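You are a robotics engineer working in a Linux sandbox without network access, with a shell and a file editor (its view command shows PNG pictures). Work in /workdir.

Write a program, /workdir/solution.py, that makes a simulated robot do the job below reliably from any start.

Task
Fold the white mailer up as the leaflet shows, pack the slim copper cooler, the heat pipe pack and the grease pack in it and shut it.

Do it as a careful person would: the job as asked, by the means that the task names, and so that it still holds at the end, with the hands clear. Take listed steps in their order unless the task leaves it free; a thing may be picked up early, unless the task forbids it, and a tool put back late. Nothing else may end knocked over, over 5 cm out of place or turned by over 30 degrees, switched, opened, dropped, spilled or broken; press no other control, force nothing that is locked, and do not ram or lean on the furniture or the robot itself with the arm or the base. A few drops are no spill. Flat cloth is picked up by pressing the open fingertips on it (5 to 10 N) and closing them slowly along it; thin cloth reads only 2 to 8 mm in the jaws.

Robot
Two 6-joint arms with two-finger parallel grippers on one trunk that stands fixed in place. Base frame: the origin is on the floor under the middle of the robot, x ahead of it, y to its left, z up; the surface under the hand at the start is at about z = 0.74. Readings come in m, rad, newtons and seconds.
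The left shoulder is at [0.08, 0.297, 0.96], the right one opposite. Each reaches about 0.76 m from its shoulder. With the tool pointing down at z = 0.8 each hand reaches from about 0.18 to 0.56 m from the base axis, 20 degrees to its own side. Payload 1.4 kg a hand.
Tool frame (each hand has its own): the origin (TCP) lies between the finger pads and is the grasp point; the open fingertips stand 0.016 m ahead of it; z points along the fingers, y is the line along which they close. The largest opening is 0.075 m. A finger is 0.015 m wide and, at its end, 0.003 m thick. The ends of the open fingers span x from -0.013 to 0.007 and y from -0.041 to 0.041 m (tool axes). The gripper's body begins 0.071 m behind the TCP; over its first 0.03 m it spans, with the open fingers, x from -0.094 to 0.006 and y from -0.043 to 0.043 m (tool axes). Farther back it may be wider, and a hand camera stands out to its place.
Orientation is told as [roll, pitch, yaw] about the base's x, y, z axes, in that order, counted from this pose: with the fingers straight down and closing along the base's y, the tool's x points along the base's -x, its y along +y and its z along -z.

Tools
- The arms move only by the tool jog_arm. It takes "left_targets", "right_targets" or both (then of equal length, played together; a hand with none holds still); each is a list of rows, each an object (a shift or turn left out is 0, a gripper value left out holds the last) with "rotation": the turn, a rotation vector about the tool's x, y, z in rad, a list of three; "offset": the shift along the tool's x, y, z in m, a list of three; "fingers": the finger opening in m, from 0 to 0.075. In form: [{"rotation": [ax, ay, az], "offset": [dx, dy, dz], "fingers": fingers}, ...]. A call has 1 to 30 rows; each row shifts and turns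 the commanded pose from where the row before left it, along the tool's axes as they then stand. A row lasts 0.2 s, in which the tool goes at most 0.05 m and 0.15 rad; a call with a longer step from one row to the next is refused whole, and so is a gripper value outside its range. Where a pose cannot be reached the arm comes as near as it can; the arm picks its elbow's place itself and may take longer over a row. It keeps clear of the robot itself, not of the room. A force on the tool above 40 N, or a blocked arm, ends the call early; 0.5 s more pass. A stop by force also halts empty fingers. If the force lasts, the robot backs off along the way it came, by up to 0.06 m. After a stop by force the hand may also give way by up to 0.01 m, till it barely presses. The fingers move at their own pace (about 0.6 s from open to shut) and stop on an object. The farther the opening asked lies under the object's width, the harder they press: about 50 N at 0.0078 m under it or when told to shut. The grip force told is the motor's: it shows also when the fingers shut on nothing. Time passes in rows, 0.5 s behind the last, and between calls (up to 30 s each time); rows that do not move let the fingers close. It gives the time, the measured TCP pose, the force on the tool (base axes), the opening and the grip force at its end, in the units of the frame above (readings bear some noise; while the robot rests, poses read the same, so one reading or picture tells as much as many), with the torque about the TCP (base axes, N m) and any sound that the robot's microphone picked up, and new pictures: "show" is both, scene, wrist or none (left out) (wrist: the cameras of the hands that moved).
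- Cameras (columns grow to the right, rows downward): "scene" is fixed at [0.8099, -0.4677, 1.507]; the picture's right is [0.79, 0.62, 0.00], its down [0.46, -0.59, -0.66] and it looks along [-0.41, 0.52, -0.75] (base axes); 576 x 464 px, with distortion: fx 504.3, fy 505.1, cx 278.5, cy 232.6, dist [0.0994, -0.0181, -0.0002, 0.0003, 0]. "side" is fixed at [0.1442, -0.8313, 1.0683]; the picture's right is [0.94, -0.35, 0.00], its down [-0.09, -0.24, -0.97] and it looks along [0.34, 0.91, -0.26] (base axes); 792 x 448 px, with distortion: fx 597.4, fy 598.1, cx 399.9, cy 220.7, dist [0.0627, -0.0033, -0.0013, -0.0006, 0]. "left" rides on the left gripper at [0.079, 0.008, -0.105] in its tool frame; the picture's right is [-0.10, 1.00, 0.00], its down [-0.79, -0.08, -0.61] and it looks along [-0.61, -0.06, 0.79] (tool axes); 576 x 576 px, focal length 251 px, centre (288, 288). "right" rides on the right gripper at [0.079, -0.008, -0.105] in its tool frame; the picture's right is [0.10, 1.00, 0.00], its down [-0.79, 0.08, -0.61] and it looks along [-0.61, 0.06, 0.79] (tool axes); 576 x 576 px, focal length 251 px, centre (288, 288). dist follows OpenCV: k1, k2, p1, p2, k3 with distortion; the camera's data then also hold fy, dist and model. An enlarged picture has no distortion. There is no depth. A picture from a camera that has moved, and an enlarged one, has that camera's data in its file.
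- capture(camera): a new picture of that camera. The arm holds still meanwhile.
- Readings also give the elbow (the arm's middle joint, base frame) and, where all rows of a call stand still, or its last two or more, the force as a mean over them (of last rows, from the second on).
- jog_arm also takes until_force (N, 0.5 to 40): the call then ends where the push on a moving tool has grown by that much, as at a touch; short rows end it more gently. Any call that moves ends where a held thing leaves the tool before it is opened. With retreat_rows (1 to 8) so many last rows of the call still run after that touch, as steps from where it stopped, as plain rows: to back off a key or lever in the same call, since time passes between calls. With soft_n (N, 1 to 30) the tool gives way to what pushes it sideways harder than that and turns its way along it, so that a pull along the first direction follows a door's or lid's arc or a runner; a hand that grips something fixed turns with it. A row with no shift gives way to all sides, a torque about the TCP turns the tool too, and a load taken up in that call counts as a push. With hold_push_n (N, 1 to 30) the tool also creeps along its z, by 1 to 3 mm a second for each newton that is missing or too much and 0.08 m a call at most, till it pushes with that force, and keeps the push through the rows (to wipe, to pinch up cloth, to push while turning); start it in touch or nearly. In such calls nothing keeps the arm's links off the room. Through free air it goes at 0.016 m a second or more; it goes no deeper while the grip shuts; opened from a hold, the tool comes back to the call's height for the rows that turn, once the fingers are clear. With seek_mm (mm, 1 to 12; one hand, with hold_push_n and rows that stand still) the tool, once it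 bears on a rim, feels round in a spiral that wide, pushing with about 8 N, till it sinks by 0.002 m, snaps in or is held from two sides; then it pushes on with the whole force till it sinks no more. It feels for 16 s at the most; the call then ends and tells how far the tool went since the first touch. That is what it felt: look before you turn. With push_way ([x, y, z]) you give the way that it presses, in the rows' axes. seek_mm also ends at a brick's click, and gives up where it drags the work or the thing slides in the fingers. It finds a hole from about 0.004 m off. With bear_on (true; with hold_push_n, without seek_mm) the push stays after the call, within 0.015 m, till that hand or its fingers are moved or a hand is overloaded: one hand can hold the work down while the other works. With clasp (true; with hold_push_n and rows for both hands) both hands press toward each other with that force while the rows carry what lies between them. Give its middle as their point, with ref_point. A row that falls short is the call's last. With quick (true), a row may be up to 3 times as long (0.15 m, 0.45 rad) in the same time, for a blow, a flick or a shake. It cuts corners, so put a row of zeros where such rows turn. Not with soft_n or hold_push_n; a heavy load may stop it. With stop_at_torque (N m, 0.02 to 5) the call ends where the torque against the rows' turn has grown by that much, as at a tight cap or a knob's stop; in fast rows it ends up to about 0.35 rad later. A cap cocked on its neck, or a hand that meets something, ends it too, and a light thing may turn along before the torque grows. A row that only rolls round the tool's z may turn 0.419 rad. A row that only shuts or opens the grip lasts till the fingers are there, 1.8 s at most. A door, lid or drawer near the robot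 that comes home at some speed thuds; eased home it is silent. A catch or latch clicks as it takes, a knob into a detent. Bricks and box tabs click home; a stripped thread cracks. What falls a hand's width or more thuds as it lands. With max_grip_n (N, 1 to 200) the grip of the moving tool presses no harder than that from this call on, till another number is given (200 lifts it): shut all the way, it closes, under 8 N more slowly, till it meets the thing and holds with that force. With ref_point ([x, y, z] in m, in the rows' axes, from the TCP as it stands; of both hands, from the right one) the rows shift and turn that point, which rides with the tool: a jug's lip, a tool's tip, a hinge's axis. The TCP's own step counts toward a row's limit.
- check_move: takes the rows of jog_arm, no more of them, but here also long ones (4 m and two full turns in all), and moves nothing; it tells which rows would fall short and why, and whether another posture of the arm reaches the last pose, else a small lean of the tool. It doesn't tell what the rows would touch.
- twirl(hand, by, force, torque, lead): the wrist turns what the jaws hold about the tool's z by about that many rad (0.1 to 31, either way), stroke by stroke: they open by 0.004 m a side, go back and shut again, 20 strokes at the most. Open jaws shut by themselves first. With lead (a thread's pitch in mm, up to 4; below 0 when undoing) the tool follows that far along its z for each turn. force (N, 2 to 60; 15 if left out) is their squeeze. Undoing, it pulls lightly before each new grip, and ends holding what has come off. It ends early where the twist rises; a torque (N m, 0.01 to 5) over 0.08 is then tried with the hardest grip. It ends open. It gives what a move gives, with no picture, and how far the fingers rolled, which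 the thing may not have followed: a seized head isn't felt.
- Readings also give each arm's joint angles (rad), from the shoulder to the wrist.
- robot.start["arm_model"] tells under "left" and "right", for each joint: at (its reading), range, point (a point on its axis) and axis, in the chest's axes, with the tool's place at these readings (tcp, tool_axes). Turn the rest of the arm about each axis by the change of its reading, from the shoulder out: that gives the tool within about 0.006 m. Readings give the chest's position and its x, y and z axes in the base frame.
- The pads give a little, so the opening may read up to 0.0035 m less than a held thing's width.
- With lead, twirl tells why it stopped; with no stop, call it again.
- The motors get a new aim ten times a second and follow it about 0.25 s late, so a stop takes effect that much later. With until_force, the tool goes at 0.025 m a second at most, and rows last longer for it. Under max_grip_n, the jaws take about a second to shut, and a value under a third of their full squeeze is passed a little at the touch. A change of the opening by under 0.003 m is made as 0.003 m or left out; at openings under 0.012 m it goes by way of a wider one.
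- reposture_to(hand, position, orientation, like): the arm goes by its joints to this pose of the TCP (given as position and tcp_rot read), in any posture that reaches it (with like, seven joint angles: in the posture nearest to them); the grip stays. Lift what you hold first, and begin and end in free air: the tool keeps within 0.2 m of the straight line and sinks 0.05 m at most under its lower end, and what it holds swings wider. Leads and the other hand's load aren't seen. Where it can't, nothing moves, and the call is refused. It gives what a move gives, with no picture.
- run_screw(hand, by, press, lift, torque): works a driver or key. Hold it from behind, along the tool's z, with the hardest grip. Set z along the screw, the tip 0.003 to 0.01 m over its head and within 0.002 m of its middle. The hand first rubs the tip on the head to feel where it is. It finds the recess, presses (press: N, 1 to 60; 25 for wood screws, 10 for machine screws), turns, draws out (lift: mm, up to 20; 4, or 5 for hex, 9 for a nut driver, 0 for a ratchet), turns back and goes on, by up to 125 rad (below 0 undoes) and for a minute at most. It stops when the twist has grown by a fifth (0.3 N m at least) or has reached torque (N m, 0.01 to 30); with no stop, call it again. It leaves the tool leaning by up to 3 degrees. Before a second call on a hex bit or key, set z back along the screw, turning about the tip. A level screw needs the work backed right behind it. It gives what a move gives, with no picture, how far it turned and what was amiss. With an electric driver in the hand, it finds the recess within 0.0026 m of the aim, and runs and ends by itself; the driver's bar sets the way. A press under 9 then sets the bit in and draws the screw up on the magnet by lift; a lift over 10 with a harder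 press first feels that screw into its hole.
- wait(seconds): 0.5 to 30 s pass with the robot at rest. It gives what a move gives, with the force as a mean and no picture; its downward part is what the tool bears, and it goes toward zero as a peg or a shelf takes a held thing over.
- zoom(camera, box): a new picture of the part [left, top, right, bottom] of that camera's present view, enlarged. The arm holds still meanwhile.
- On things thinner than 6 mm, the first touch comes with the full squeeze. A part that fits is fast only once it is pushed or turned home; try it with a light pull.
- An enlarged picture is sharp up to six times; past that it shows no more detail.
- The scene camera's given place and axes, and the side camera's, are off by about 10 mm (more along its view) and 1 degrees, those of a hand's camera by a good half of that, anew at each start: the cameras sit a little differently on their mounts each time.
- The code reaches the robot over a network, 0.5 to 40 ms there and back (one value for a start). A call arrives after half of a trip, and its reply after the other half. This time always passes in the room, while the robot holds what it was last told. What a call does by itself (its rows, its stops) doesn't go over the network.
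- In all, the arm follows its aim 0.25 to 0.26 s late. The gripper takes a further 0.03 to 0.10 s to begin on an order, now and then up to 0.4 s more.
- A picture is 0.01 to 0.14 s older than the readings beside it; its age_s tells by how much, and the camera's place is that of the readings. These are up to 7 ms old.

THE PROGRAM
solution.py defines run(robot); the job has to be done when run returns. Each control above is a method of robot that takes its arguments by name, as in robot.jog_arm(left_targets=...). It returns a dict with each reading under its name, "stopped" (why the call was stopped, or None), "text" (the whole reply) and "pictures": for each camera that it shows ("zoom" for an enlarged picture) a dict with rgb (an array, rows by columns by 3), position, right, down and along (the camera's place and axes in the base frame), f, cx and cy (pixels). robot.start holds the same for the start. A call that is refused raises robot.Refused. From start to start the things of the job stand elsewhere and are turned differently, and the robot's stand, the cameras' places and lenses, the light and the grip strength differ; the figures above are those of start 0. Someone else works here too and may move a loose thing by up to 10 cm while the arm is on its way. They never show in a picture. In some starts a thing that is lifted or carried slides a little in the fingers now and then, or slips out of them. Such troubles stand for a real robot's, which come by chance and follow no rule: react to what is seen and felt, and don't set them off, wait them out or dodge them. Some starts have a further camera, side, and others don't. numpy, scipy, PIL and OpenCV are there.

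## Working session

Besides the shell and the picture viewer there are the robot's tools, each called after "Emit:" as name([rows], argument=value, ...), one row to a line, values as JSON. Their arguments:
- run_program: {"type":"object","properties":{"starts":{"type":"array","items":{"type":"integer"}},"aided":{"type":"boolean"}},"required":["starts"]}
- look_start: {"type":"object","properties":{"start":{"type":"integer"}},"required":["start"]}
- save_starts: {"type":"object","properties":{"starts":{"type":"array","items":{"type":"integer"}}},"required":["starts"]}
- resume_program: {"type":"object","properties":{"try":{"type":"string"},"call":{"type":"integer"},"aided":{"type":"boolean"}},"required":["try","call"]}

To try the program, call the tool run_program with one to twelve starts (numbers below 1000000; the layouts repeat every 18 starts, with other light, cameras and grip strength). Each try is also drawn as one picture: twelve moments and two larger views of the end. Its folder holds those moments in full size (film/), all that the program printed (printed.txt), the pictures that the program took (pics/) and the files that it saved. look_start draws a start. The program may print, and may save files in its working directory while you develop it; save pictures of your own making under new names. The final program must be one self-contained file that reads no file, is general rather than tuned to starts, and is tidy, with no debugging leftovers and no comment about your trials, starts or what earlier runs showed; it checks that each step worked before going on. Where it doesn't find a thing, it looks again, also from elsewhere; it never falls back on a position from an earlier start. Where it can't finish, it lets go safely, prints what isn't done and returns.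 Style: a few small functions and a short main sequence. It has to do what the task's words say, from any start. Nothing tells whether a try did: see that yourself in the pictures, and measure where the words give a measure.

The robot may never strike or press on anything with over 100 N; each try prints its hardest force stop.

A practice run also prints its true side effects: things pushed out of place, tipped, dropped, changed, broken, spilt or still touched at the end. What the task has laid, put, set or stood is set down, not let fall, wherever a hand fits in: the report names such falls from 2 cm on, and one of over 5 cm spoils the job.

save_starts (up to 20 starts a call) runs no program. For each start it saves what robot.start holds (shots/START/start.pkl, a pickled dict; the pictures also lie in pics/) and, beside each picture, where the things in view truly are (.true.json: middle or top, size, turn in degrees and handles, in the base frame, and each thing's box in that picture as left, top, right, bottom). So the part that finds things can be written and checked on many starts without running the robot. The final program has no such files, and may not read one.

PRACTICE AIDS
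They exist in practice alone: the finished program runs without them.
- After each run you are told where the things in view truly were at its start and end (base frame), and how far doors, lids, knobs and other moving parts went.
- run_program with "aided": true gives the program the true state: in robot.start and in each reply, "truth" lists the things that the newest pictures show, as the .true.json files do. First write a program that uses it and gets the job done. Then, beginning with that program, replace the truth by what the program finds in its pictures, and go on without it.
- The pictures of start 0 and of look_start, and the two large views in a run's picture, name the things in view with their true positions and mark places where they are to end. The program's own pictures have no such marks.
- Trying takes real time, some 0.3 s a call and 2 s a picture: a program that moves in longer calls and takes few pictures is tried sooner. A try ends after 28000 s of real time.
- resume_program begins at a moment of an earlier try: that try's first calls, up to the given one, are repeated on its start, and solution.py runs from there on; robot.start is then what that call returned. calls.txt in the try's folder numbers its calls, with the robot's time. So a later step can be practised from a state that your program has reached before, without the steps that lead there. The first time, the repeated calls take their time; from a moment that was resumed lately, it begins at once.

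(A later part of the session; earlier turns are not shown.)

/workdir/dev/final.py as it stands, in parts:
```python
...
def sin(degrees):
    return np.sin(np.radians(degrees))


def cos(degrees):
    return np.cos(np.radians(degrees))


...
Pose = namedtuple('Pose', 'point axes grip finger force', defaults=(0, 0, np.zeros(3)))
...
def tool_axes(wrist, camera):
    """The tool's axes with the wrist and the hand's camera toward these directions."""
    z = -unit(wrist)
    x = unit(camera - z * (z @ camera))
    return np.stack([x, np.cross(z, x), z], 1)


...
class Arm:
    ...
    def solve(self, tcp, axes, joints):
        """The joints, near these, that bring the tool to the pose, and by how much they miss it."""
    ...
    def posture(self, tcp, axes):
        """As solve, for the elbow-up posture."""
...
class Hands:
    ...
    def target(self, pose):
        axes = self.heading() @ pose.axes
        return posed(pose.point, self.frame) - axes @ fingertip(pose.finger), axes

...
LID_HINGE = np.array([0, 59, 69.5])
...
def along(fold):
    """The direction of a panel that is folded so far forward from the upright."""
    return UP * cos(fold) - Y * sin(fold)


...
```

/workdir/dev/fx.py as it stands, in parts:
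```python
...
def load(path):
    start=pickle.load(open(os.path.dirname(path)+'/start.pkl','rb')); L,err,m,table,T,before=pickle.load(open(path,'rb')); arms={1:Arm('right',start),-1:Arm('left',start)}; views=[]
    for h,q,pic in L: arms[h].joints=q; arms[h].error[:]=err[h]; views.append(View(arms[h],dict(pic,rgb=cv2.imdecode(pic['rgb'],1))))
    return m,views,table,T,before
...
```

```bash
cd /workdir/dev; cat > /tmp/d.py <<'E'
from fx import *
j,calls,st,_=pickle.load(open('/workdir/runs/116_start1016/mark_10.pkl','rb'))
print(np.degrees(j.arms[1].limits).T, np.degrees(j.arms[-1].limits).T)
def W(side,fold,a=29,b=0,lid=4):
    out = side * X * cos(fold) + along(lid + 90) * sin(fold)
    point = LID_HINGE + side * 82 * X + 68 * along(lid) + 43 * out
    return Pose(point, tool_axes(along(lid) * cos(a) + out * sin(a), out), 0)
for y in(350,365,400):
  j.mailer.place[:]=0,y,np.radians(-2.3); j.frame=j.mailer.place
  for s in(1,-1):
    arm=j.arms[s]; q,m=arm.posture(*j.target(W(s,0)))
    for f in range(0,166,5):
        q,m=arm.solve(*j.target(W(s,f)),q)
        if f in(0,150,165): print(y,s,f,np.degrees(q),round(m,1))
E
python - < /tmp/d.py; for r in ../runs/11[1346]_*; do echo -n "${r#*/runs/} "; sed -n '/MARK 16/,$p' $r/out.txt | grep tuck_in | sed -n 10,15p | sed 's/.*F \[\([^]]*\)\].*/\1/' | awk '{printf "%s ", $NF}'; echo; done
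```

```text
[[-145.  -85.    5.  -81.    7. -114.]
 [ 170.  115.  172.   81.  173.  114.]] [[-145.  -85.    5.  -81.    7. -114.]
 [ 170.  115.  172.   81.  173.  114.]]
350 1 0 [ 20.5  15.3 107.8  39.2  64.5 -62.5] 0.0
350 1 150 [ 45.8  35.2  78.7  71.6 120.  113.1] 0.0
350 1 165 [ 41.7  38.7  72.   75.  114.5 114. ] 28.7
350 -1 0 [ 20.   19.1 102.5  42.7  61.1 -71.5] 0.0
350 -1 150 [ 45.5  34.6  79.4  68.1 118.3 103.8] 0.0
350 -1 165 [ 43.3  40.8  68.8  77.1 114.7 114. ] 10.8
365 1 0 [ 19.6  18.3 103.8  40.6  64.3 -63.4] 0.0
365 1 150 [ 44.4  37.5  75.   72.1 120.2 111.5] 0.0
365 1 165 [ 40.7  41.7  67.1  76.8 115.  114. ] 25.8
365 -1 0 [ 19.2  22.2  98.3  44.3  60.9 -72.4] 0.0
365 -1 150 [ 44.   36.9  75.8  68.6 118.5 102.1] 0.0
365 -1 165 [ 42.3  44.   63.5  79.2 115.2 114. ] 7.8
400 1 0 [ 17.9  25.4  93.9  44.3  63.9 -65.3] 0.0
400 1 150 [ 41.2  43.5  64.9  74.4 120.5 107.8] 0.0
400 1 165 [ 38.6  48.7  55.1  81.  116.3 114. ] 19.5
400 -1 0 [ 17.6  29.4  87.6  48.5  60.6 -74.2] 0.0
400 -1 150 [ 40.9  42.9  65.8  70.8 118.6  98.5] 0.0
400 -1 165 [ 40.   49.5  54.2  81.  116.4 113.7] 5.6
111_start19 4. 4. 7. 8. 7. 6. 
111_start20 5. 6. 6. 8. 7. 7. 
111_start24 5. 6. 7. 7. 7. 8. 
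111_start26 5. 4. 7. 7. 7. 6. 
111_start28 4. 5. 7. 7. 8. 6. 
111_start30 6. 12. 16. tuck_in:1563> 3. 2. 
111_start33 
111_start34 4. 5. 6. 7. 7. 7. 
113_start21 5. 6. 8. 7. 7. 7. 
113_start23 
113_start25 4. 5. 7. 7. 8. 7. 
113_start27 3. 4. 5. 8. 7. 7. 
113_start29 5. 7. 7. 8. 8. 8. 
113_start32 5. 6. 7. 6. 7. 6. 
113_start33 6. 5. 6. 7. 6. 7. 
113_start35 3. 5. 8. 8. 7. 7. 
114_start23 5. 5. 7. 6. 7. 5. 
116_start1009 4. 4. 6. 7. 7. 7. 
116_start1011 
116_start1016 4. 5. 8. 8. 7. 7. 
```

```bash
cd /workdir/dev; wc -l final.py; sed -n 1,420p final.py
```

```text
1644 final.py
"""Folds the white mailer, packs the cooler, the heat pipe pack and the grease pack in it and shuts it.

Lengths are in mm, forces in N, folds and leans in degrees. The table frame has x to the robot's right, y ahead of it
and z above the table top. The mailer's frame lies under the middle of its base, with y toward the lid. A place is
(x, y, turn in rad). Hands, and the sides of the mailer, are numbered 1 (right) and -1 (left).
"""
from collections import namedtuple
from contextlib import suppress
from functools import partial
from itertools import pairwise, product

import cv2
import numpy as np
from scipy.spatial.transform import Rotation

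X, Y, UP = np.eye(3)
HANDS = (1, -1)
FROM_BASE = np.array([-Y, X, UP])
TABLE_HEIGHT = 740


class Trouble(Exception):
    """A step did not work out."""


# ---------------------------------------------------------------------------------------------------------- geometry

def sin(degrees):
    return np.sin(np.radians(degrees))


def cos(degrees):
    return np.cos(np.radians(degrees))


def length(vectors):
    return np.linalg.norm(vectors, axis=-1)


def unit(vector):
    return np.array(vector, float) / length(vector)


def wrapped(angle):
    return (angle + np.pi) % (2 * np.pi) - np.pi


def turn(vector):
    return cv2.Rodrigues(np.array(vector, float))[0]


def turn_of(matrix):
    return Rotation.from_matrix(matrix).as_rotvec()


def from_base(points):
    return np.array(points) @ FROM_BASE.T * 1e3 - TABLE_HEIGHT * UP


def posed(points, place):
    return points @ turn(place[2] * UP).T + [place[0], place[1], 0]


def gap(points, others):
    return length(points[:, None, :2] - others[:, :2]).min()


def legs(stops, stride):
    """For each leg from one stop to the next, evenly spaced values that end at that stop."""
    return [np.linspace(a, b, 2 + int(abs(np.subtract(b, a)).max() / stride))[1:] for a, b in pairwise(stops)]


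def grid(centre, half, cell, z=0):
    spans = [middle + np.arange(-reach, reach + cell / 2, cell) for middle, reach in zip(centre, half)]
    return np.stack(np.meshgrid(*spans, [z], indexing='ij'), -1)[:, :, 0].astype(float)


# -------------------------------------------------------------------------------------------------------- the mailer

Panel = namedtuple('Panel', 'parent hinge out outline')


def make_panels():
    """The panels of the flat blank, each with the panel it hangs on, a point of that crease and the way out of it."""
    def whole(half):
        return half + [(-x, y) for x, y in half[::-1] if x]

    front = [(90.5, -56.5), (90.5, -124), (10.5, -124), (9.1, -118.7), (5.3, -114.9), (0, -113.5)]
    flap = [(77.7, 234), (77.7, 274), (75, 284.5), (67.3, 292.3), (56.7, 295.3)]
    ear = [(90, 59.5), (139, 59.5), (142.7, 63), (142.7, 105.7), (117.5, 119.7), (90, 122)]
    inner = [(168.2, 53.5), (234.5, 50.5), (234.5, 40), (238, 38), (238, 21), (234.5, 19)]
    wing = [(82, 125.5), (91, 128), (101, 133), (111.5, 141), (124, 153), (141, 173), (141, 206.5), (82.7, 227)]
    panels = {'base': Panel(None, (0, 0), (0, 1), whole([(93.3, -56.5), (93.3, 56.5)])),
              'front': Panel('base', (0, -56.5), (0, -1), whole(front)),
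              'back': Panel('base', (0, 56.5), (0, 1), whole([(90.5, 56.5), (90.5, 124.5)])),
              'lid': Panel('back', (0, 124.5), (0, 1), whole([(82.7, 124.5), (82.7, 234)])),
              'flap': Panel('lid', (0, 234), (0, 1), whole(flap))}
    for side in HANDS:
        for name, parent, outline in (
                ('front ear', 'front', [(x, -y) for x, y in ear]),
                ('back ear', 'back', ear),
                ('outer', 'base', [(93.3, -57.8), (161.3, -57.8), (161.3, 57.8), (93.3, 57.8)]),
                ('top', ('outer', side), [(161.3, -53.7), (168.2, -53.5), (168.2, 53.5), (161.3, 53.7)]),
                ('inner', ('top', side), [(x, -y) for x, y in inner] + inner[::-1]),
                ('wing', 'lid', wing)):
            outline = [(side * x, y) for x, y in outline]
            panels[name, side] = Panel(parent, (outline[0][0], 0), (side, 0), outline)
    return panels


def make_panel_map():
    """The panel's number at each mm of the flat blank."""
    numbers = np.full((440, 490), -1, np.int32)
    for number, panel in enumerate(PANELS.values()):
        cv2.fillPoly(numbers, [np.round(panel.outline + MAP_ORIGIN).astype(np.int32)], number)
    return numbers


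def make_edges():
    """Points along all edges of the flat blank: their panels, the points and the edges' directions."""
    rows = []
    for number, panel in enumerate(PANELS.values()):
        for a, b in zip(np.array(panel.outline), np.roll(panel.outline, -1, 0)):
            count = int(length(b - a) / 7)
            rows += [[number, *(a + (b - a) * (i + .5) / count), 0, *unit(b - a), 0] for i in range(count)]
    rows = np.array(rows)
    return rows[:, 0].astype(int), rows[:, 1:4], rows[:, 4:]


CARD = 3
MAP_ORIGIN = np.array([245, 135])
PANELS = make_panels()
NAMES = list(PANELS)
PANEL_MAP = make_panel_map()
EDGE_PANEL, EDGE_POINT, EDGE_WAY = make_edges()


def panel_at(points):
    column, row = [np.clip(points[..., i] + MAP_ORIGIN[i] + .5, 0, PANEL_MAP.shape[1 - i] - 1) for i in (0, 1)]
    return PANEL_MAP[row.astype(int), column.astype(int)]


class Mailer:
    """Where the mailer is and how far each crease is folded; mailer[name] is a panel's fold."""

    def __init__(self):
        self.place = np.array([0, 400, 0.])
        self.folds = np.zeros(len(NAMES))
        self.doubts = np.array([.7 * (name != 'base') for name in NAMES])

    def __getitem__(self, name):
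        return self.folds[NAMES.index(name)]

    def __setitem__(self, name, fold):
        self.folds[NAMES.index(name)], self.doubts[NAMES.index(name)] = fold, 6

    def lock(self, *names, fold=90):
        for name in names:
            self[name] = fold
            self.doubts[NAMES.index(name)] = .5

    def frames(self):
        """For each panel, the rotation and shift from the flat blank to the table frame."""
        frames = {'base': (turn(self.place[2] * UP), np.r_[self.place[:2], 0])}
        for (name, panel), fold in list(zip(PANELS.items(), self.folds))[1:]:
            axes, origin = frames[panel.parent]
            hinge = np.r_[panel.hinge, CARD / 2]
            bend = turn(np.radians(fold) * np.array([panel.out[1], -panel.out[0], 0]))
            frames[name] = axes @ bend, origin + axes @ (hinge - bend @ hinge)
        return [np.array(part) for part in zip(*frames.values())]

    def folded(self, points, panels):
        axes, origins = self.frames()
        return np.einsum('nij,nj->ni', axes[panels], points) + origins[panels]

    def hit(self, eye, rays):
        """Which of the rays from the eye meet a panel."""
        met = np.zeros(rays.shape[:-1], bool)
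        for number, (axes, origin) in enumerate(zip(*self.frames())):
            start, ways = (eye - origin) @ axes, rays @ axes
            reach = (CARD * (start[2] > CARD / 2) - start[2]) / (ways[..., 2:] + 1e-12)
            met |= (reach[..., 0] > 0) & (panel_at(start + reach * ways) == number)
        return met


# ---------------------------------------------------------------------------------------------------------- the arms

JOINTS = [0, 1, 3, 4, 5, 6]
DEAD_BAND = np.radians([.35, 1.3, .9, 1.2, 1.1, 1.0])
STIFFNESS = np.array([80, 70, 70, 23, 16.5, 20]) * 1e3
LIMIT_MARGINS = np.radians([3, 3, 3, 7, 5, 4])[:, None] * [1, -1]
WRIST_SAG = 7.5e-5 * np.array([0, 0, 0, 1, 1, 0])
REACH_SLACK = 20
GRIPPER_MIDDLE = np.array([-44, 0, -90])
# The errors of an arm: its joints' zeros, its base's shift and tilt, its camera's shift and turn.
ERROR_SPREAD = np.r_[np.radians([1, 1, 1, 4, 2, 2]), 15, 15, 15, .01, .01, 8, 8, 8, .02, .02, .02]

# A pose puts the fingertip that is `finger` off the tool's middle at the point, pushing there with the force.
Pose = namedtuple('Pose', 'point axes grip finger force', defaults=(0, 0, np.zeros(3)))
Waypoint = namedtuple('Waypoint', 'joints bend grip')


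def tool_axes(wrist, camera):
    """The tool's axes with the wrist and the hand's camera toward these directions."""
    z = -unit(wrist)
    x = unit(camera - z * (z @ camera))
    return np.stack([x, np.cross(z, x), z], 1)


def astride(out, camera, lean, tilt=0):
    """Tool axes with the jaws along `out`, the wrist tilted to the camera's side and then leaning outward."""
    return turn(np.radians(lean) * np.cross(UP, out)) @ tool_axes(UP * cos(tilt) + camera * sin(tilt), camera)


def fingertip(finger):
    return np.array([1, finger, 16.])


def outer_finger(axes, out, grip):
    return np.sign(axes[:, 1] @ out) * grip / 2


def raised(pose, z):
    return pose._replace(point=np.r_[pose.point[:2], z], force=np.zeros(3))


def shifted(pose, by):
    return pose._replace(point=pose.point + by, force=np.zeros(3))


def drawn_back(pose, by):
    return shifted(pose, -by * pose.axes[:, 2])


def gripping(pose, grip):
    return pose._replace(grip=grip)


def pushing(pose, force):
    return pose._replace(force=force)


class Arm:
    """One arm: its kinematics, its last readings, where it should be (goal) and what its motors are told (aim)."""

    def __init__(self, name, start):
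        model, chest, picture = start['arm_model'][name], np.array(start['chest position']), start['pictures'][name]
        self.name = name
        self.home = np.array(model['at'])[JOINTS]
        self.limits = np.array(model['range'])[JOINTS] + LIMIT_MARGINS
        self.pivots = from_base(np.array(model['point'])[JOINTS] + chest)
        self.spindles = np.array([FROM_BASE @ unit(axis) for axis in np.array(model['axis'])[JOINTS]])
        self.tool = from_base(model['tcp'] + chest), FROM_BASE @ turn(turn_of(np.array(model['tool_axes']).T))
        self.error = np.zeros(len(ERROR_SPREAD))
        self.read(start)
        self.relax()
        self.aim, self.grip = self.joints, self.width
        tcp, axes = self.chain(self.joints)[:2]
        camera = FROM_BASE @ np.stack([picture['right'], picture['down'], picture['along']], 1)
        self.mount = axes.T @ (from_base(picture['position']) - tcp), turn(turn_of(axes.T @ camera))

    def read(self, reply):
        self.joints = np.array(reply[f'{self.name}_joint angles'])[JOINTS]
        self.width = reply[f'{self.name}_grip_width'] * 1e3
        self.moment = FROM_BASE @ reply[f'{self.name}_moment'] * 1e3

    def relax(self):
        self.goal, self.bend, self.lead, self.push = self.joints, np.zeros(6), np.zeros(6), np.zeros(3)

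    def camera(self):
        return self.mount[0] + self.error[11:14], self.mount[1] @ turn(self.error[14:])

    def chain(self, joints):
        """The TCP, the tool's axes, and the joints' pivots and spindles, as the robot itself reckons them."""
        axes, origin, pivots, spindles = np.eye(3), np.zeros(3), [], []
        for pivot, spindle, angle in zip(self.pivots, self.spindles, joints - self.home):
            pivots.append(axes @ pivot + origin)
            spindles.append(axes @ spindle)
            bend = turn(spindle * angle)
            axes, origin = axes @ bend, origin + axes @ (pivot - bend @ pivot)
        return axes @ self.tool[0] + origin, axes @ self.tool[1], np.array(pivots), np.array(spindles)

    def levers(self, joints, point):
        """How a point of the tool moves with each joint."""
        tcp, axes, pivots, spindles = self.chain(joints)
        return np.cross(spindles, tcp + axes @ point - pivots)

    def true(self, joints):
        """The TCP and the tool's axes as they truly stand at these joint readings."""
        sag = WRIST_SAG * (self.levers(joints, GRIPPER_MIDDLE) @ -UP)
        tcp, axes = self.chain(joints + self.error[:6] + sag)[:2]
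        tilt = turn([*self.error[9:11], 0])
        return tilt @ (tcp - self.pivots[0]) + self.pivots[0] + self.error[6:9], tilt @ axes

    def solve(self, tcp, axes, joints):
        """The joints, near these, that bring the tool to the pose, and by how much they miss it."""
        for _ in range(40):
            at, facing = self.true(joints)
            miss = np.r_[tcp - at, 150 * turn_of(axes @ facing.T)]
            if miss @ miss < .002:
                break
            slopes = np.vstack([self.levers(joints, np.zeros(3)).T, 150 * self.chain(joints)[3].T])
            slopes[:, joints == np.where(miss @ slopes > 0, self.limits[:, 1], self.limits[:, 0])] = 0
            step = slopes.T @ np.linalg.solve(slopes @ slopes.T + (20 + miss @ miss / 2) * np.eye(6), miss)
            joints = np.clip(joints + step * min(1, .4 / abs(step).max()), *self.limits.T)
        return joints, length(miss)

    def posture(self, tcp, axes):
        """As solve, for the elbow-up posture."""
        way, found = tcp - 200 * axes[:, 2] - self.pivots[0], []
        for roll in (0, 1.5, -1.5):
            found.append(self.solve(tcp, axes, np.array([np.arctan2(-way[0], way[1]), .24, 1.4, 1, 1.57, roll])))
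            if found[-1][1] < .5:
                break
        return min(found, key=lambda result: result[1])

    def aims_for(self, path):
        """Aims and grips that lead the joints along the path, ahead by their dead band and their bend under load."""
        aims = []
        for joints, bend, grip in path:
            self.lead = np.clip(self.lead + (joints + bend - self.goal - self.bend) / .003, -1, 1)
            self.goal, self.bend = joints, bend
            aims.append((joints + bend + DEAD_BAND * self.lead, grip))
        return aims

    def correction(self):
        """An aim that takes the joints, stuck by friction, the rest of the way to their goal."""
        error, ahead = self.goal - self.joints, self.aim - self.joints
        onward = np.where(error * ahead > 0, self.aim + error, self.goal + .85 * DEAD_BAND * np.sign(error))
        return [(np.where(abs(error) < .0015, self.joints + .7 * ahead, onward), self.grip)]

    def stride(self, start, end):
        """The shift and the turn, in the tool's axes, from one aim to another."""
        (tcp, axes), (to, facing) = self.chain(start)[:2], self.chain(end)[:2]
        return axes.T @ (to - tcp), turn_of(axes.T @ facing)

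    def row_counts(self, aims):
        strides = [self.stride(start, end) for (start, _), (end, _) in zip([(self.aim, 0)] + aims, aims)]
        return [1 + int(max(length(shift) / 47, length(spin) / .142)) for shift, spin in strides]

    def divided(self, aims, counts):
        return [(start + (end - start) * (i + 1) / count, grip)
                for (start, _), (end, grip), count in zip([(self.aim, 0)] + aims, aims, counts) for i in range(count)]

    def rows(self, aims):
        rows = []
        for (start, before), (end, grip) in zip([(self.aim, self.grip)] + aims, aims):
            shift, spin = self.stride(start, end)
            rows.append({'offset': (shift / 1e3).tolist(), 'rotation': spin.tolist()})
            if grip != before:
                rows[-1]['fingers'] = float(np.clip(grip, 0, 75)) / 1e3
        return rows


def reached(joints, miss):
    if miss > REACH_SLACK:
        raise Trouble('a pose is out of reach')
    return joints


class Hands:
    """Moves the two arms through poses. Poses are given in the frame at self.frame, and by hand: {hand: [poses]}."""

    def __init__(self, robot):
        self.robot = robot
        self.arms = {1: Arm('right', robot.start), -1: Arm('left', robot.start)}
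        self.frame = np.zeros(3)
        self.clicks = 0

    def take(self, reply):
        for arm in self.arms.values():
            arm.read(reply)
        self.clicks += str(reply.get('heard')).count('click')
        return reply['stopped']

    def wait(self, seconds):
        self.take(self.robot.wait(seconds=seconds))

    def heading(self):
        return turn(self.frame[2] * UP)

    def here(self, hand, finger=0):
        arm = self.arms[hand]
        tcp, axes = arm.true(arm.joints)
        point = (tcp + axes @ fingertip(finger) - [*self.frame[:2], 0]) @ self.heading()
        return Pose(point, self.heading().T @ axes, arm.grip, finger)

    def target(self, pose):
        axes = self.heading() @ pose.axes
        return posed(pose.point, self.frame) - axes @ fingertip(pose.finger), axes

    def send(self, aims, **options):
        """Plays lists of aims of equal length; tells whether they ran to their end."""
        counts = np.max([self.arms[hand].row_counts(steps) for hand, steps in aims.items()], 0)
        aims = {self.arms[hand]: self.arms[hand].divided(steps, counts) for hand, steps in aims.items()}
        for first in range(0, counts.sum(), 30):
            batch = {arm: steps[first:first + 30] for arm, steps in aims.items()}
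            rows = {f'{arm.name}_targets': arm.rows(steps) for arm, steps in batch.items()}
            verdict = self.robot.check_move(**rows)['text']
            if 'every row' not in verdict:
                for arm in aims:
                    arm.relax()
                raise Trouble(verdict)
            stop = self.take(self.robot.jog_arm(**rows, **options))
            for arm, steps in batch.items():
                arm.aim, arm.grip = steps[-1]
            if stop:
                self.after_stop(stop, aims)
                return False
        return True

    def after_stop(self, stop, moving):
        """A stop leaves both arms aimed where they stand, so the resting one has to take up its push again."""
        resting = {hand: [(arm.aim, arm.grip)] for hand, arm in self.arms.items() if arm not in moving}
        for arm in self.arms.values():
            arm.aim = arm.joints
        for arm in moving:
            arm.relax()
            arm.grip = -1
        if resting:
```

```bash
cd /workdir/dev; sed -n 420,900p final.py
```

```text
        if resting:
            self.send(resting)
        if 'left the tool' not in stop:
            raise Trouble(stop)

    def play(self, paths, settle, **options):
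        count = max(map(len, paths.values())) + 1
        paths = {hand: path + path[-1:] * (count - len(path)) for hand, path in paths.items()}
        arms = {hand: self.arms[hand] for hand in paths}
        while not self.send({hand: arms[hand].aims_for(path) for hand, path in paths.items()}, **options):
            off = sum(length([step.joints - arms[hand].joints for step in path]) for hand, path in paths.items())
            paths = {hand: path[min(off.argmin() + 1, len(path) - 1):] for hand, path in paths.items()}
        for _ in range(settle):
            if any(length(arm.true(arm.joints)[0] - arm.true(arm.goal)[0]) > .8 for arm in arms.values()):
                self.send({hand: arm.correction() for hand, arm in arms.items()})

    def line(self, arm, poses, step):
        joints, (tcp, axes), path = arm.goal, arm.true(arm.goal), []
        for pose in poses:
            (to, facing), tip = self.target(pose), fingertip(pose.finger)
            start, end, spin = tcp + axes @ tip, to + facing @ tip, turn_of(axes.T @ facing)
            push, arm.push = arm.push, self.heading() @ pose.force
            rows = max(1, length(end - start) / step, length(spin) / min(.12, step / 150),
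                       length(arm.push - push) / min(6, step / 2.5))
            for share in np.linspace(0, 1, 1 + int(np.ceil(rows)))[1:]:
                now = axes @ turn(spin * share)
                joints = reached(*arm.solve(start + (end - start) * share - now @ tip, now, joints))
                bend = arm.levers(joints, tip) @ (push + (arm.push - push) * share) / STIFFNESS
                path.append(Waypoint(joints, bend, pose.grip))
            tcp, axes = to, facing
        return path

    def move(self, poses, step=20, settle=0, **options):
        """Takes the fingertips along straight lines, by so many mm a row."""
        self.play({hand: self.line(self.arms[hand], stops, step) for hand, stops in poses.items()}, settle, **options)

    def arc(self, arm, poses):
        start, path, arm.push = arm.goal, [], np.zeros(3)
        for pose in poses:
            end = reached(*arm.posture(*self.target(pose)))
            shift, spin = arm.stride(start, end)
            rows = 1 + int(max(length(shift) / 38, length(spin) / .125, abs(end - start).max() / .13))
            path += [Waypoint(joints, np.zeros(6), pose.grip) for joints in np.linspace(start, end, rows + 1)[1:]]
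            start = end
        return path

    def swing(self, poses, settle=0):
        """Takes the hands through free air by their joints."""
        self.play({hand: self.arc(self.arms[hand], stops) for hand, stops in poses.items()}, settle)

    def lacking(self, hand, pose, loose):
        """The further force that would bring the fingertip to its point, leaving out the loose direction."""
        arm, keep = self.arms[hand], np.eye(3) - np.outer(loose, loose)
        levers = arm.levers(arm.joints, fingertip(pose.finger)) @ self.heading() @ keep
        give = levers.T @ (levers / STIFFNESS[:, None]) + 1.5 * np.eye(3)
        return np.linalg.solve(give, keep @ (pose.point - self.here(hand, pose.finger).point))

    def track(self, stages, step=10, gain=.9, loose=np.zeros(3), most_lag=np.inf):
        """Moves through stages of poses under load, making up for what the joints give; returns the added forces."""
        extra = {hand: np.zeros(3) for hand in HANDS}
        for stage in stages:
            self.move({hand: [pose._replace(force=pose.force + extra[hand]) for pose in poses]
                       for hand, poses in stage.items()}, step)
            for hand, poses in stage.items():
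                if length(self.here(hand, poses[-1].finger).point - poses[-1].point) > most_lag:
                    raise Trouble('the hand is held up')
                lack = self.lacking(hand, poses[-1], UP if poses[-1].force[2] <= -8 else loose)
                extra[hand] = np.clip(extra[hand] + gain * lack, -8, 8)
        return extra


# ------------------------------------------------------------------------------------------------------------ seeing

CELL = 4
GRID = grid((0, 448), (660, 448), CELL)
SLIP_SPREAD = np.r_[[.7] * 3, [.003] * 3]
OPEN_TIPS = np.array([[5.5, -39, 15.5], [5.5, 39, 15.5]])


def sample(image, pixels):
    values = cv2.remap(image, pixels.astype('f4').reshape(len(pixels), -1, 2), None, cv2.INTER_LINEAR)
    return values.reshape(pixels.shape[:-1] + image.shape[2:])


def cells(points):
    index = np.round((points[..., :2] - GRID[0, 0, :2]) / CELL).astype(int)
    return np.clip(index, 0, np.array(GRID.shape[:2]) - 1)


class View:
    """A picture of a hand's camera. `card` runs from -1 on the green mat to 1 on card; `clear` is 0 on the gripper."""

    def __init__(self, arm, picture):
        self.arm, self.joints, self.slip = arm, arm.joints, np.zeros(6)
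        self.focal, self.centre = picture['f'], np.array([picture['cx'], picture['cy']]) - .5
        self.rgb = cv2.GaussianBlur(picture['rgb'].astype('f4'), (0, 0), .6)
        self.pale, bright = self.rgb.min(2), self.rgb.max(2)
        logs = np.log(cv2.GaussianBlur(self.rgb, (0, 0), .8) + 4)
        hue = logs[..., [0, 2]] - logs[..., 1:2]
        green, lit = -hue.mean(2), bright > 55
        on_mat = lit & (green > .07)
        mat = np.median(hue[on_mat], 0) if on_mat.mean() > .02 else np.array([-.25, -.1])
        level = -mat.mean()
        self.hue = (hue - mat).astype('f4')
        self.card = (np.clip((.012 + .42 * level - green) / (.2 * level), -1, 1) * lit).astype('f4')
        self.clear = cv2.erode((cv2.blur(bright, (5, 5)) > 75).astype('f4'), np.ones((5, 5)))
        left, right = self.pixels(OPEN_TIPS * [1, arm.width / 75, 1], arm.camera())[:, 0].astype(int)
        self.clear[:235], self.clear[:370, left + 12:right - 12], self.clear[400:] = 1, 1, 0

    def pose(self):
        (tcp, axes), (eye, facing) = self.arm.true(self.joints), self.arm.camera()
        return tcp + axes @ eye + self.slip[:3], axes @ facing @ turn(self.slip[3:])

    def pixels(self, points, pose=None):
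        eye, facing = pose or self.pose()
        ways = (points - eye) @ facing
        return self.centre + self.focal * ways[..., :2] / np.maximum(ways[..., 2:], 1e-3)

    def rays(self, pixels):
        eye, facing = self.pose()
        return eye, np.concatenate([(pixels - self.centre) / self.focal, np.ones_like(pixels[..., :1])], -1) @ facing.T

    def silhouette(self, mailer, reach):
        """The model's edge points that lie against the background: points, panels, pixels and outward normals."""
        axes, origins = mailer.frames()
        faces_up = np.einsum('ni,ni->n', self.pose()[0] - origins, axes[:, :, 2]) > CARD / 2
        points = EDGE_POINT + CARD * UP * faces_up[EDGE_PANEL, None]
        pixels = self.pixels(mailer.folded(points, EDGE_PANEL))
        normals = (self.pixels(mailer.folded(points + EDGE_WAY, EDGE_PANEL)) - pixels)[:, ::-1] * [1, -1]
        normals /= length(normals)[:, None] + 1e-9
        probes = np.array([-reach / 2 - 5, -3, 3, reach / 2 + 5])
        well_behind, behind, ahead, well_ahead = mailer.hit(
            *self.rays(pixels[:, None] + probes[:, None] * normals[:, None])).T
        normals[ahead] *= -1
        free = (behind & ~ahead & ~well_ahead) | (ahead & ~behind & ~well_behind)
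        free &= (abs(pixels - self.centre) < self.centre - 5).all(1)
        return points[free], EDGE_PANEL[free], pixels[free], normals[free]

    def outline(self, mailer, reach):
        """Pairs the silhouette with card-to-mat edges within reach; gives the function for their misses in pixels."""
        points, panels, pixels, normals = self.silhouette(mailer, reach)
        if not len(points):
            return lambda: np.zeros(0)
        steps, each = np.arange(-reach - 3, reach + 3.1, .5), np.arange(len(points))
        lines = pixels[:, None] + steps[:, None] * normals[:, None]
        pale, card = sample(self.pale, lines), sample(self.card, lines)
        drop = pale[:, 4:-8] - pale[:, 8:-4]
        score = drop * (card[:, :-12] > 0) * (card[:, 12:] < 0)
        best = np.clip(score.argmax(1), 1, drop.shape[1] - 2)
        before, peak, after = [drop[each, best + i] for i in (-1, 0, 1)]
        fine = np.clip(.5 * (before - after) / np.minimum(before - 2 * peak + after, -1e-6), -1, 1)
        seen = pixels + (steps[best + 6] + fine / 2)[:, None] * normals
        points, panels, seen, normals = [part[score[each, best] > 12] for part in (points, panels, seen, normals)]
        return lambda: ((self.pixels(mailer.folded(points, panels)) - seen) * normals).sum(1)


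def fingertip_misses(views):
    """Finds the open fingertips, which stay put from picture to picture; gives the function for their misses."""
    view, found = views[0], []
    still = np.percentile([each.rgb.max(2) for each in views], 90, axis=0).astype('f4')
    for left, top in view.pixels(OPEN_TIPS, view.arm.mount).astype(int) - 40:
        patch = cv2.resize(still[top:top + 90, left:left + 80], None, fx=8, fy=8, interpolation=cv2.INTER_CUBIC)
        background = cv2.morphologyEx(patch, cv2.MORPH_CLOSE, np.ones((1, 329)))
        dark = patch < (background + np.percentile(patch, 2)) / 2
        _, blobs, stats, _ = cv2.connectedComponentsWithStats(dark.astype('u1'))
        rows, columns = np.nonzero(blobs == 1 + stats[1:, cv2.CC_STAT_AREA].argmax())
        found.append([left - .5 + (columns[rows < rows.min() + 12].mean() + .5) / 8, top - .5 + rows.min() / 8])
    return lambda: (view.pixels(OPEN_TIPS, view.arm.camera()) - found).ravel()


def descend(terms, unknowns):
    """One robust Gauss-Newton step, changing the unknown arrays in place.

    terms: (function for the misses, their scale, their outlier limit, arrays they depend on);
    unknowns: (array, its expected values, their spread).
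    """
    knobs = [(array, i, mean[i], spread[i]) for array, mean, spread in unknowns for i in np.flatnonzero(spread)]
    curvature = np.eye(len(knobs))
    gradient = np.array([(array[i] - mean) / spread for array, i, mean, spread in knobs])
    for misses, scale, limit, arrays in terms:
        now = misses()
        slopes = np.zeros((len(now), len(knobs)))
        for column, (array, i, _, spread) in enumerate(knobs):
            if any(array is other for other in arrays):
                array[i] += spread * 1e-4
                slopes[:, column] = (misses() - now) * 1e4
                array[i] -= spread * 1e-4
        weighted = slopes.T / (scale * (1 + (now / limit) ** 2)) ** 2
        curvature += weighted @ slopes
        gradient += weighted @ now
    for (array, i, _, spread), step in zip(knobs, np.linalg.solve(curvature, gradient)):
        array[i] -= step * spread


def fit(mailer, views, reaches, folds=False, tips=()):
    """Fits the mailer's place to the views, if asked its folds too, and the errors of the arms in (arm, tip misses).

    Gives, for each view, the number of outline points that were found right where the model has them.
    """
    unknowns = [(mailer.place, mailer.place.copy(), [30, 30, .2]),
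                (mailer.folds, mailer.folds.copy(), mailer.doubts * folds)]
    unknowns += [(arm.error, 0 * ERROR_SPREAD, ERROR_SPREAD) for arm, _ in tips]
    unknowns += [(view.slip, 0 * SLIP_SPREAD, SLIP_SPREAD) for view in views]
    for reach in reaches:
        terms = [(view.outline(mailer, reach), max(1, reach / 3), max(1.5, reach / 2),
                  [mailer.place, mailer.folds, view.arm.error, view.slip]) for view in views]
        for _ in range(2):
            descend(terms + [(misses, .2, 30, [arm.error]) for arm, misses in tips], unknowns)
    return np.array([(abs(term[0]()) < 1.5).sum() for term in terms])


def evidence(view, table, pixels, floor):
    """How card-like the pixels are; off the bare mat, where other pale things stand, only green counts."""
    card = sample(view.card * view.clear, pixels)
    return np.where(table.is_bare(floor), card, np.minimum(card, 0)) if table else card


def search(mailer, views, table, turns):
    """The place on the whole table where the mailer's present shape, turned by one of the angles, fits best."""
    around, pairs, results = grid(mailer.place[:2], (312, 312), CELL), [], []
    for view in views:
        eye = view.pose()[0]
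        inside = mailer.hit(eye, around - eye).astype('f4')
        ring = cv2.dilate(inside, np.ones((15, 15))) - inside
        pairs.append((evidence(view, table, view.pixels(GRID), GRID), inside / inside.sum() - ring / ring.sum()))
    for angle in turns:
        spin = cv2.getRotationMatrix2D((len(around) // 2,) * 2, angle, 1)
        score = sum(cv2.filter2D(seen, -1, cv2.warpAffine(shape, spin, shape.shape), borderType=cv2.BORDER_CONSTANT)
                    for seen, shape in pairs)
        x, y, _ = GRID[np.unravel_index(score.argmax(), score.shape)]
        results.append((score.max(), x, y, wrapped(mailer.place[2] + np.radians(angle))))
    return max(results)[1:]


def locate(mailer, views, table, turns):
    """Fits the mailer's place from several guesses and keeps the one that the views bear out best."""
    guesses = [mailer.place + [x, y, 0] for x, y in ((0, 0), (0, -14), (0, 14))]
    results = []
    for guess in guesses + [search(mailer, views, table, turns)]:
        mailer.place[:] = guess
        results.append((fit(mailer, views, (20, 10, 5)).sum(), *mailer.place))
    mailer.place[:] = max(results)[1:]


def scan(mailer, views, table, ranges):
    """Changes the named folds to those in their ranges whose silhouette fits clearly better; tells whether it did."""
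    pixels, rays = grid((287, 200), (285, 198), 5)[..., :2], []
    for view in views:
        eye, ways = view.rays(pixels)
        floor = eye + ways * eye[2] / np.maximum(-ways[..., 2:], 1e-3)
        rays.append((eye, ways, evidence(view, table, pixels, floor)))

    def score(folds):
        for name, fold in zip(ranges, folds):
            mailer[name] = fold
        return sum(card[mailer.hit(eye, ways)].sum() for eye, ways, card in rays)

    expected = tuple(mailer[name] for name in ranges)
    best = max([expected, *product(*ranges.values())], key=lambda folds: score(folds) + 25 * (folds is expected))
    score(best)
    return best is not expected


def from_above(views, feature, points, depth=0):
    """A feature of the pictures, laid on level points and averaged over the views; near and steep ones count most."""
    total = weights = 0
    for view in views:
        image, pixels, way = feature(view), view.pixels(points), view.pose()[0] - points
        weight = sample(view.clear, pixels) * (300 * way[..., 2] / length(way) ** 2) ** 3
        total += weight * np.minimum(sample(image, pixels), sample(image, view.pixels(points - depth * UP)))
        weights += weight
    return (total / (weights + 1e-7)).astype('f4')


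# An item's tint rises from 0 to 1 with its red and blue, as reckoned against those of the mat.
Item = namedtuple('Item', 'name size label tint')
ITEMS = [Item('slim copper cooler', (80, 50), None, lambda red, blue: (red - blue - .35) / .35),
         Item('heat pipe pack', (120, 36), (96, 29), lambda red, blue: (blue - .22) / .2),
         Item('grease pack', (100, 28), (76, 22), lambda red, blue: (-red - blue - .15) / .2)]
ITEM_HEIGHT = 16


def oblong(size, angle, cell):
    points = abs(grid((0, 0), (70, 70), cell) @ turn(np.radians(angle) * UP))[..., :2]
    return np.clip((np.divide(size, 2) - points) / cell + .5, 0, 1).prod(2).astype('f4')


def tinted(item, view):
    return np.clip(item.tint(view.hue[..., 0], view.hue[..., 1]), 0, 1)


def item_maps(item, views, points):
    """How much each point looks like the item's inside and like its border, and the sizes that these two end at."""
    tint = partial(tinted, item)
    if item.label:
        label = from_above(views, lambda view: np.maximum(view.card, 0) * (1 - tint(view)), points)
        return label, .7 * from_above(views, tint, points) + .3 * (1 - label), (item.label, item.size)
    fins = from_above(views, lambda view: np.maximum(tint(view), view.card / 2), points - 2 * UP, ITEM_HEIGHT - 3)
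    return fins, 1 - fins, (item.size, np.add(item.size, 16))


def find_item(item, views, centre=(0, 470), half=(600, 250), top=ITEM_HEIGHT):
    """The score and the place of the oblong whose inside and border best have the item's colours."""
    angles = np.arange(0, 180, 10)
    for cell in (3.5, 1):
        points, results = grid(centre, np.add(half, 70), cell, top), []
        inside, border, sizes = item_maps(item, views, points)
        for angle in angles:
            core, whole = [oblong(size, angle, cell) for size in sizes]
            score = (cv2.matchTemplate(inside, core / core.sum(), cv2.TM_CCORR)
                     * cv2.matchTemplate(border, (whole - core) / (whole - core).sum(), cv2.TM_CCORR))
            row, column = np.add(np.unravel_index(score.argmax(), score.shape), len(core) // 2)
            results.append((score.max(), angle, *points[row, column, :2]))
        score, angle, *centre = max(results)
        half, angles = (7, 7), angle + np.arange(-9, 10, 1.5)
    return score, np.array([*centre, np.radians(angle)])


def item_outline(item, place):
    return posed(np.array(list(product(np.linspace(-.5, .5, 13), (-.5, 0, .5), [0]))) * [*item.size, 0], place)


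class Table:
    """The table's near edge, and the room between its other edges and the things that stand on it."""

    def __init__(self, views, mailer, items):
        card, eye = from_above(views, lambda view: view.card, GRID), 1e5 * UP
        loose = cv2.dilate(mailer.hit(eye, GRID - eye).astype('u1'), np.ones((5, 5)))
        for item, place in items.items():
            cv2.polylines(loose, [cells(item_outline(item, place))[:, ::-1].astype(np.int32)], True, 1, 16)
        strip = (loose == 0) & (abs(GRID[..., 0]) < 330)
        self.edge = GRID[0, np.argmax(((card < -.6) & strip).sum(0) > .65 * strip.sum(0)), 1] - CELL
        blocked = ((card > 0) & (loose == 0) & (GRID[..., 1] > self.edge + 70)).astype('u1')
        blocked = cv2.morphologyEx(blocked, cv2.MORPH_OPEN, np.ones((9, 9)))
        self.free = cv2.distanceTransform(1 - blocked, cv2.DIST_L2, 5) * CELL

    def room(self, points):
        return self.free[tuple(np.moveaxis(cells(points), -1, 0))]

    def is_bare(self, points):
        near = (abs(points[..., :2] - [0, 400]) < [520, 400]).all(-1)
        return near & (self.room(points) > 8) & (points[..., 1] > self.edge + 8)

    def working_place(self):
        """A place within easy reach: the base on the table, the flap off the leaflet, no edge on the table's edge."""
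        def cost(y):
            room = self.room(EDGE_POINT + y * Y).min()
            return abs(y - 364) + 9 * np.maximum([self.edge + 76 - y, 8 - room, 14 - abs(y - 126 - self.edge)], 0).sum()

        return np.array([0., min(range(342, 402, 2), key=cost), 0])


# ----------------------------------------------------------------------------------------------------- looking about

# Looks of the right hand, mirrored for the left: the fingertip's x, y and z, then lean, tilt and roll.
WIDE_LOOKS = [(130, 290, 240, 0, 2, 0), (150, 400, 245, 0, 25, 0), (380, 420, 230, 10, 25, 0),
              (380, 290, 240, 10, 5, 0)]
NEAR_LOOKS = [(240, 350, 100, 0, 0, 0), (220, 400, 130, -15, 15, 0), (100, 450, 110, 5, 40, 0),
              (150, 400, 90, 40, 10, 0), (120, 300, 100, 50, -10, 0), (150, 290, 110, 15, 12, 80),
              (130, 390, 150, 25, 25, 90), (120, 400, 180, 25, 10, -40)]
BLANK_LOOKS = [(125, 320, 200, 0, 5, 0), (200, 350, 150, 25, 10, 85)]
BOX_LOOKS = [(110, 420, 275, 18, 15, 85), (230, 350, 170, 30, 10, 85), (135, 320, 230, 0, 15, 0)]
ALL_ROUND = range(0, 360, 6)
# Balls that enclose the gripper and its camera (tool axes), and the near top corner of the robot's cross beam (y, z).
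HULL = np.array([[85, 0, -108], [-75, 35, -80], [-75, -35, -80], [-44, 0, -150], [-44, 0, -220], [-15, 30, -30],
                 [-15, -30, -30]])
HULL_RADII = np.array([30, 25, 25, 35, 45, 22, 22])
BEAM = np.array([172, 110])


def look_pose(hand, x, y, z, lean, tilt, roll):
    return Pose(np.array([hand * x, y, z]), astride(hand * X, -Y, lean, tilt) @ turn(-hand * np.radians(roll) * UP), 75)


class Job(Hands):
    """The hands, with what is known of the table, the mailer and the items."""

    def __init__(self, robot):
        super().__init__(robot)
        self.mailer, self.items = Mailer(), {}
        self.table = self.work_place = self.load = None

    def in_table_frame(self):
        self.frame = np.zeros(3)

    def in_mailer_frame(self):
        self.frame = self.mailer.place

    def look(self, hands):
        self.wait(.5)
        arms = [self.arms[hand] for hand in hands]
        return [View(arm, self.robot.capture(camera=arm.name)['pictures'][arm.name]) for arm in arms]

    def rise(self, hands=HANDS):
        low = {hand: [raised(self.here(hand), 105)] for hand in hands if self.here(hand).point[2] < 90}
        if low:
            self.move(low, 30)

    def tour(self, looks, hands=HANDS):
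        frame, views = self.frame, []
        self.in_table_frame()
        self.rise(hands)
        for look in looks:
            self.swing({hand: [look_pose(hand, *look)] for hand in hands})
            views += self.look(hands)
        self.frame = frame
        return views

    def withdraw(self):
        """Lets go of the mailer and takes both hands out of it, up and to the sides."""
        self.in_table_frame()
        poses = {hand: gripping(self.here(hand), min(75, arm.width + 20) * (arm.width > 1))
                 for hand, arm in self.arms.items()}
        self.move({hand: [pose] * 3 for hand, pose in poses.items()}, max_grip_n=200)
        for hand, pose in poses.items():
            if pose.point[2] < 200:
                self.move({hand: [drawn_back(shifted(pose, 8 * UP), 70)]}, 15)
            self.swing({hand: [look_pose(hand, *WIDE_LOOKS[3])]})
        self.in_mailer_frame()

    def can_take(self, hand, *poses):
        """Whether the arm reaches the poses, clear of the beam, the mailer and what else stands on the table."""
        card = self.mailer.folded(EDGE_POINT, EDGE_PANEL)
        for tcp, axes in map(self.target, poses):
            hull = HULL @ axes.T + tcp
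            room = np.min([length(np.maximum(hull[:, 1:] - BEAM, 0)), self.table.room(hull) + hull[:, 2] / 3,
                           length(hull[:, None] - card).min(1)], 0)
            if (room <= HULL_RADII).any() or self.arms[hand].posture(tcp, axes)[1] >= .5:
                return False
        return True


def survey(job):
    """Finds the flat blank, the items and the table, and from the blank's outline how the arms truly stand."""
    for _ in range(3):
        views = job.tour(WIDE_LOOKS + NEAR_LOOKS)
        wide = views[:2 * len(WIDE_LOOKS)]
        tips = [(arm, fingertip_misses([view for view in views if view.arm is arm])) for arm in job.arms.values()]
        job.mailer.place[:] = search(job.mailer, wide, None, ALL_ROUND)
        fit(job.mailer, wide, (40, 30, 20, 10), tips=tips)
        if np.median(fit(job.mailer, views, (30, 20, 12, 7, 4, 3), tips=tips)) > 70:
            job.items = {item: find_item(item, wide)[1] for item in ITEMS}
            job.table = Table(wide, job.mailer, job.items)
            return
    raise Trouble('the mailer was not found')


def inspect(job, *doubtful, hands=HANDS):
    """Looks where the mailer is and how it is folded; folds that may be far from the expected come with a range."""
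    mailer = job.mailer
    for looks in (BOX_LOOKS if mailer['outer', -1] > 60 else BLANK_LOOKS, WIDE_LOOKS):
        views = job.tour(looks, hands)
        turns = range(-48, 49, 6) if mailer['back'] > 30 else ALL_ROUND
        locate(mailer, views, job.table, turns)
        if sum(scan(mailer, views, job.table, ranges) for ranges in doubtful):
            locate(mailer, views, job.table, turns)
        found = fit(mailer, views, (14, 9, 6, 4, 3), folds=True).mean()
        if found > (50 if hands == HANDS else 35) and job.table.is_bare(mailer.place):
            return views
    raise Trouble('the mailer was lost from sight')


# ------------------------------------------------------------------------------------------------- sliding the blank

BLANK_MIDDLE = 45 * Y
PRESS_POINTS = np.array([[side * x, y, 2.] for side in HANDS for x, y in (
    (205, 0), (130, 0), (115, -88), (115, 88), (50, -92), (50, 0), (55, 130), (105, 182), (50, 200), (35, 265))])


def about(middle, angle):
    """The blank's place when its middle is at this point."""
    return np.r_[(middle - posed(BLANK_MIDDLE, [0, 0, angle]))[:2], angle]


def between(start, end, share):
    middle = posed(BLANK_MIDDLE, start) * (1 - share) + posed(BLANK_MIDDLE, end) * share
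    return about(middle, start[2] + share * wrapped(end[2] - start[2]))


def travel(start, end):
    return length(posed(EDGE_POINT, start) - posed(EDGE_POINT, end)).max()
```

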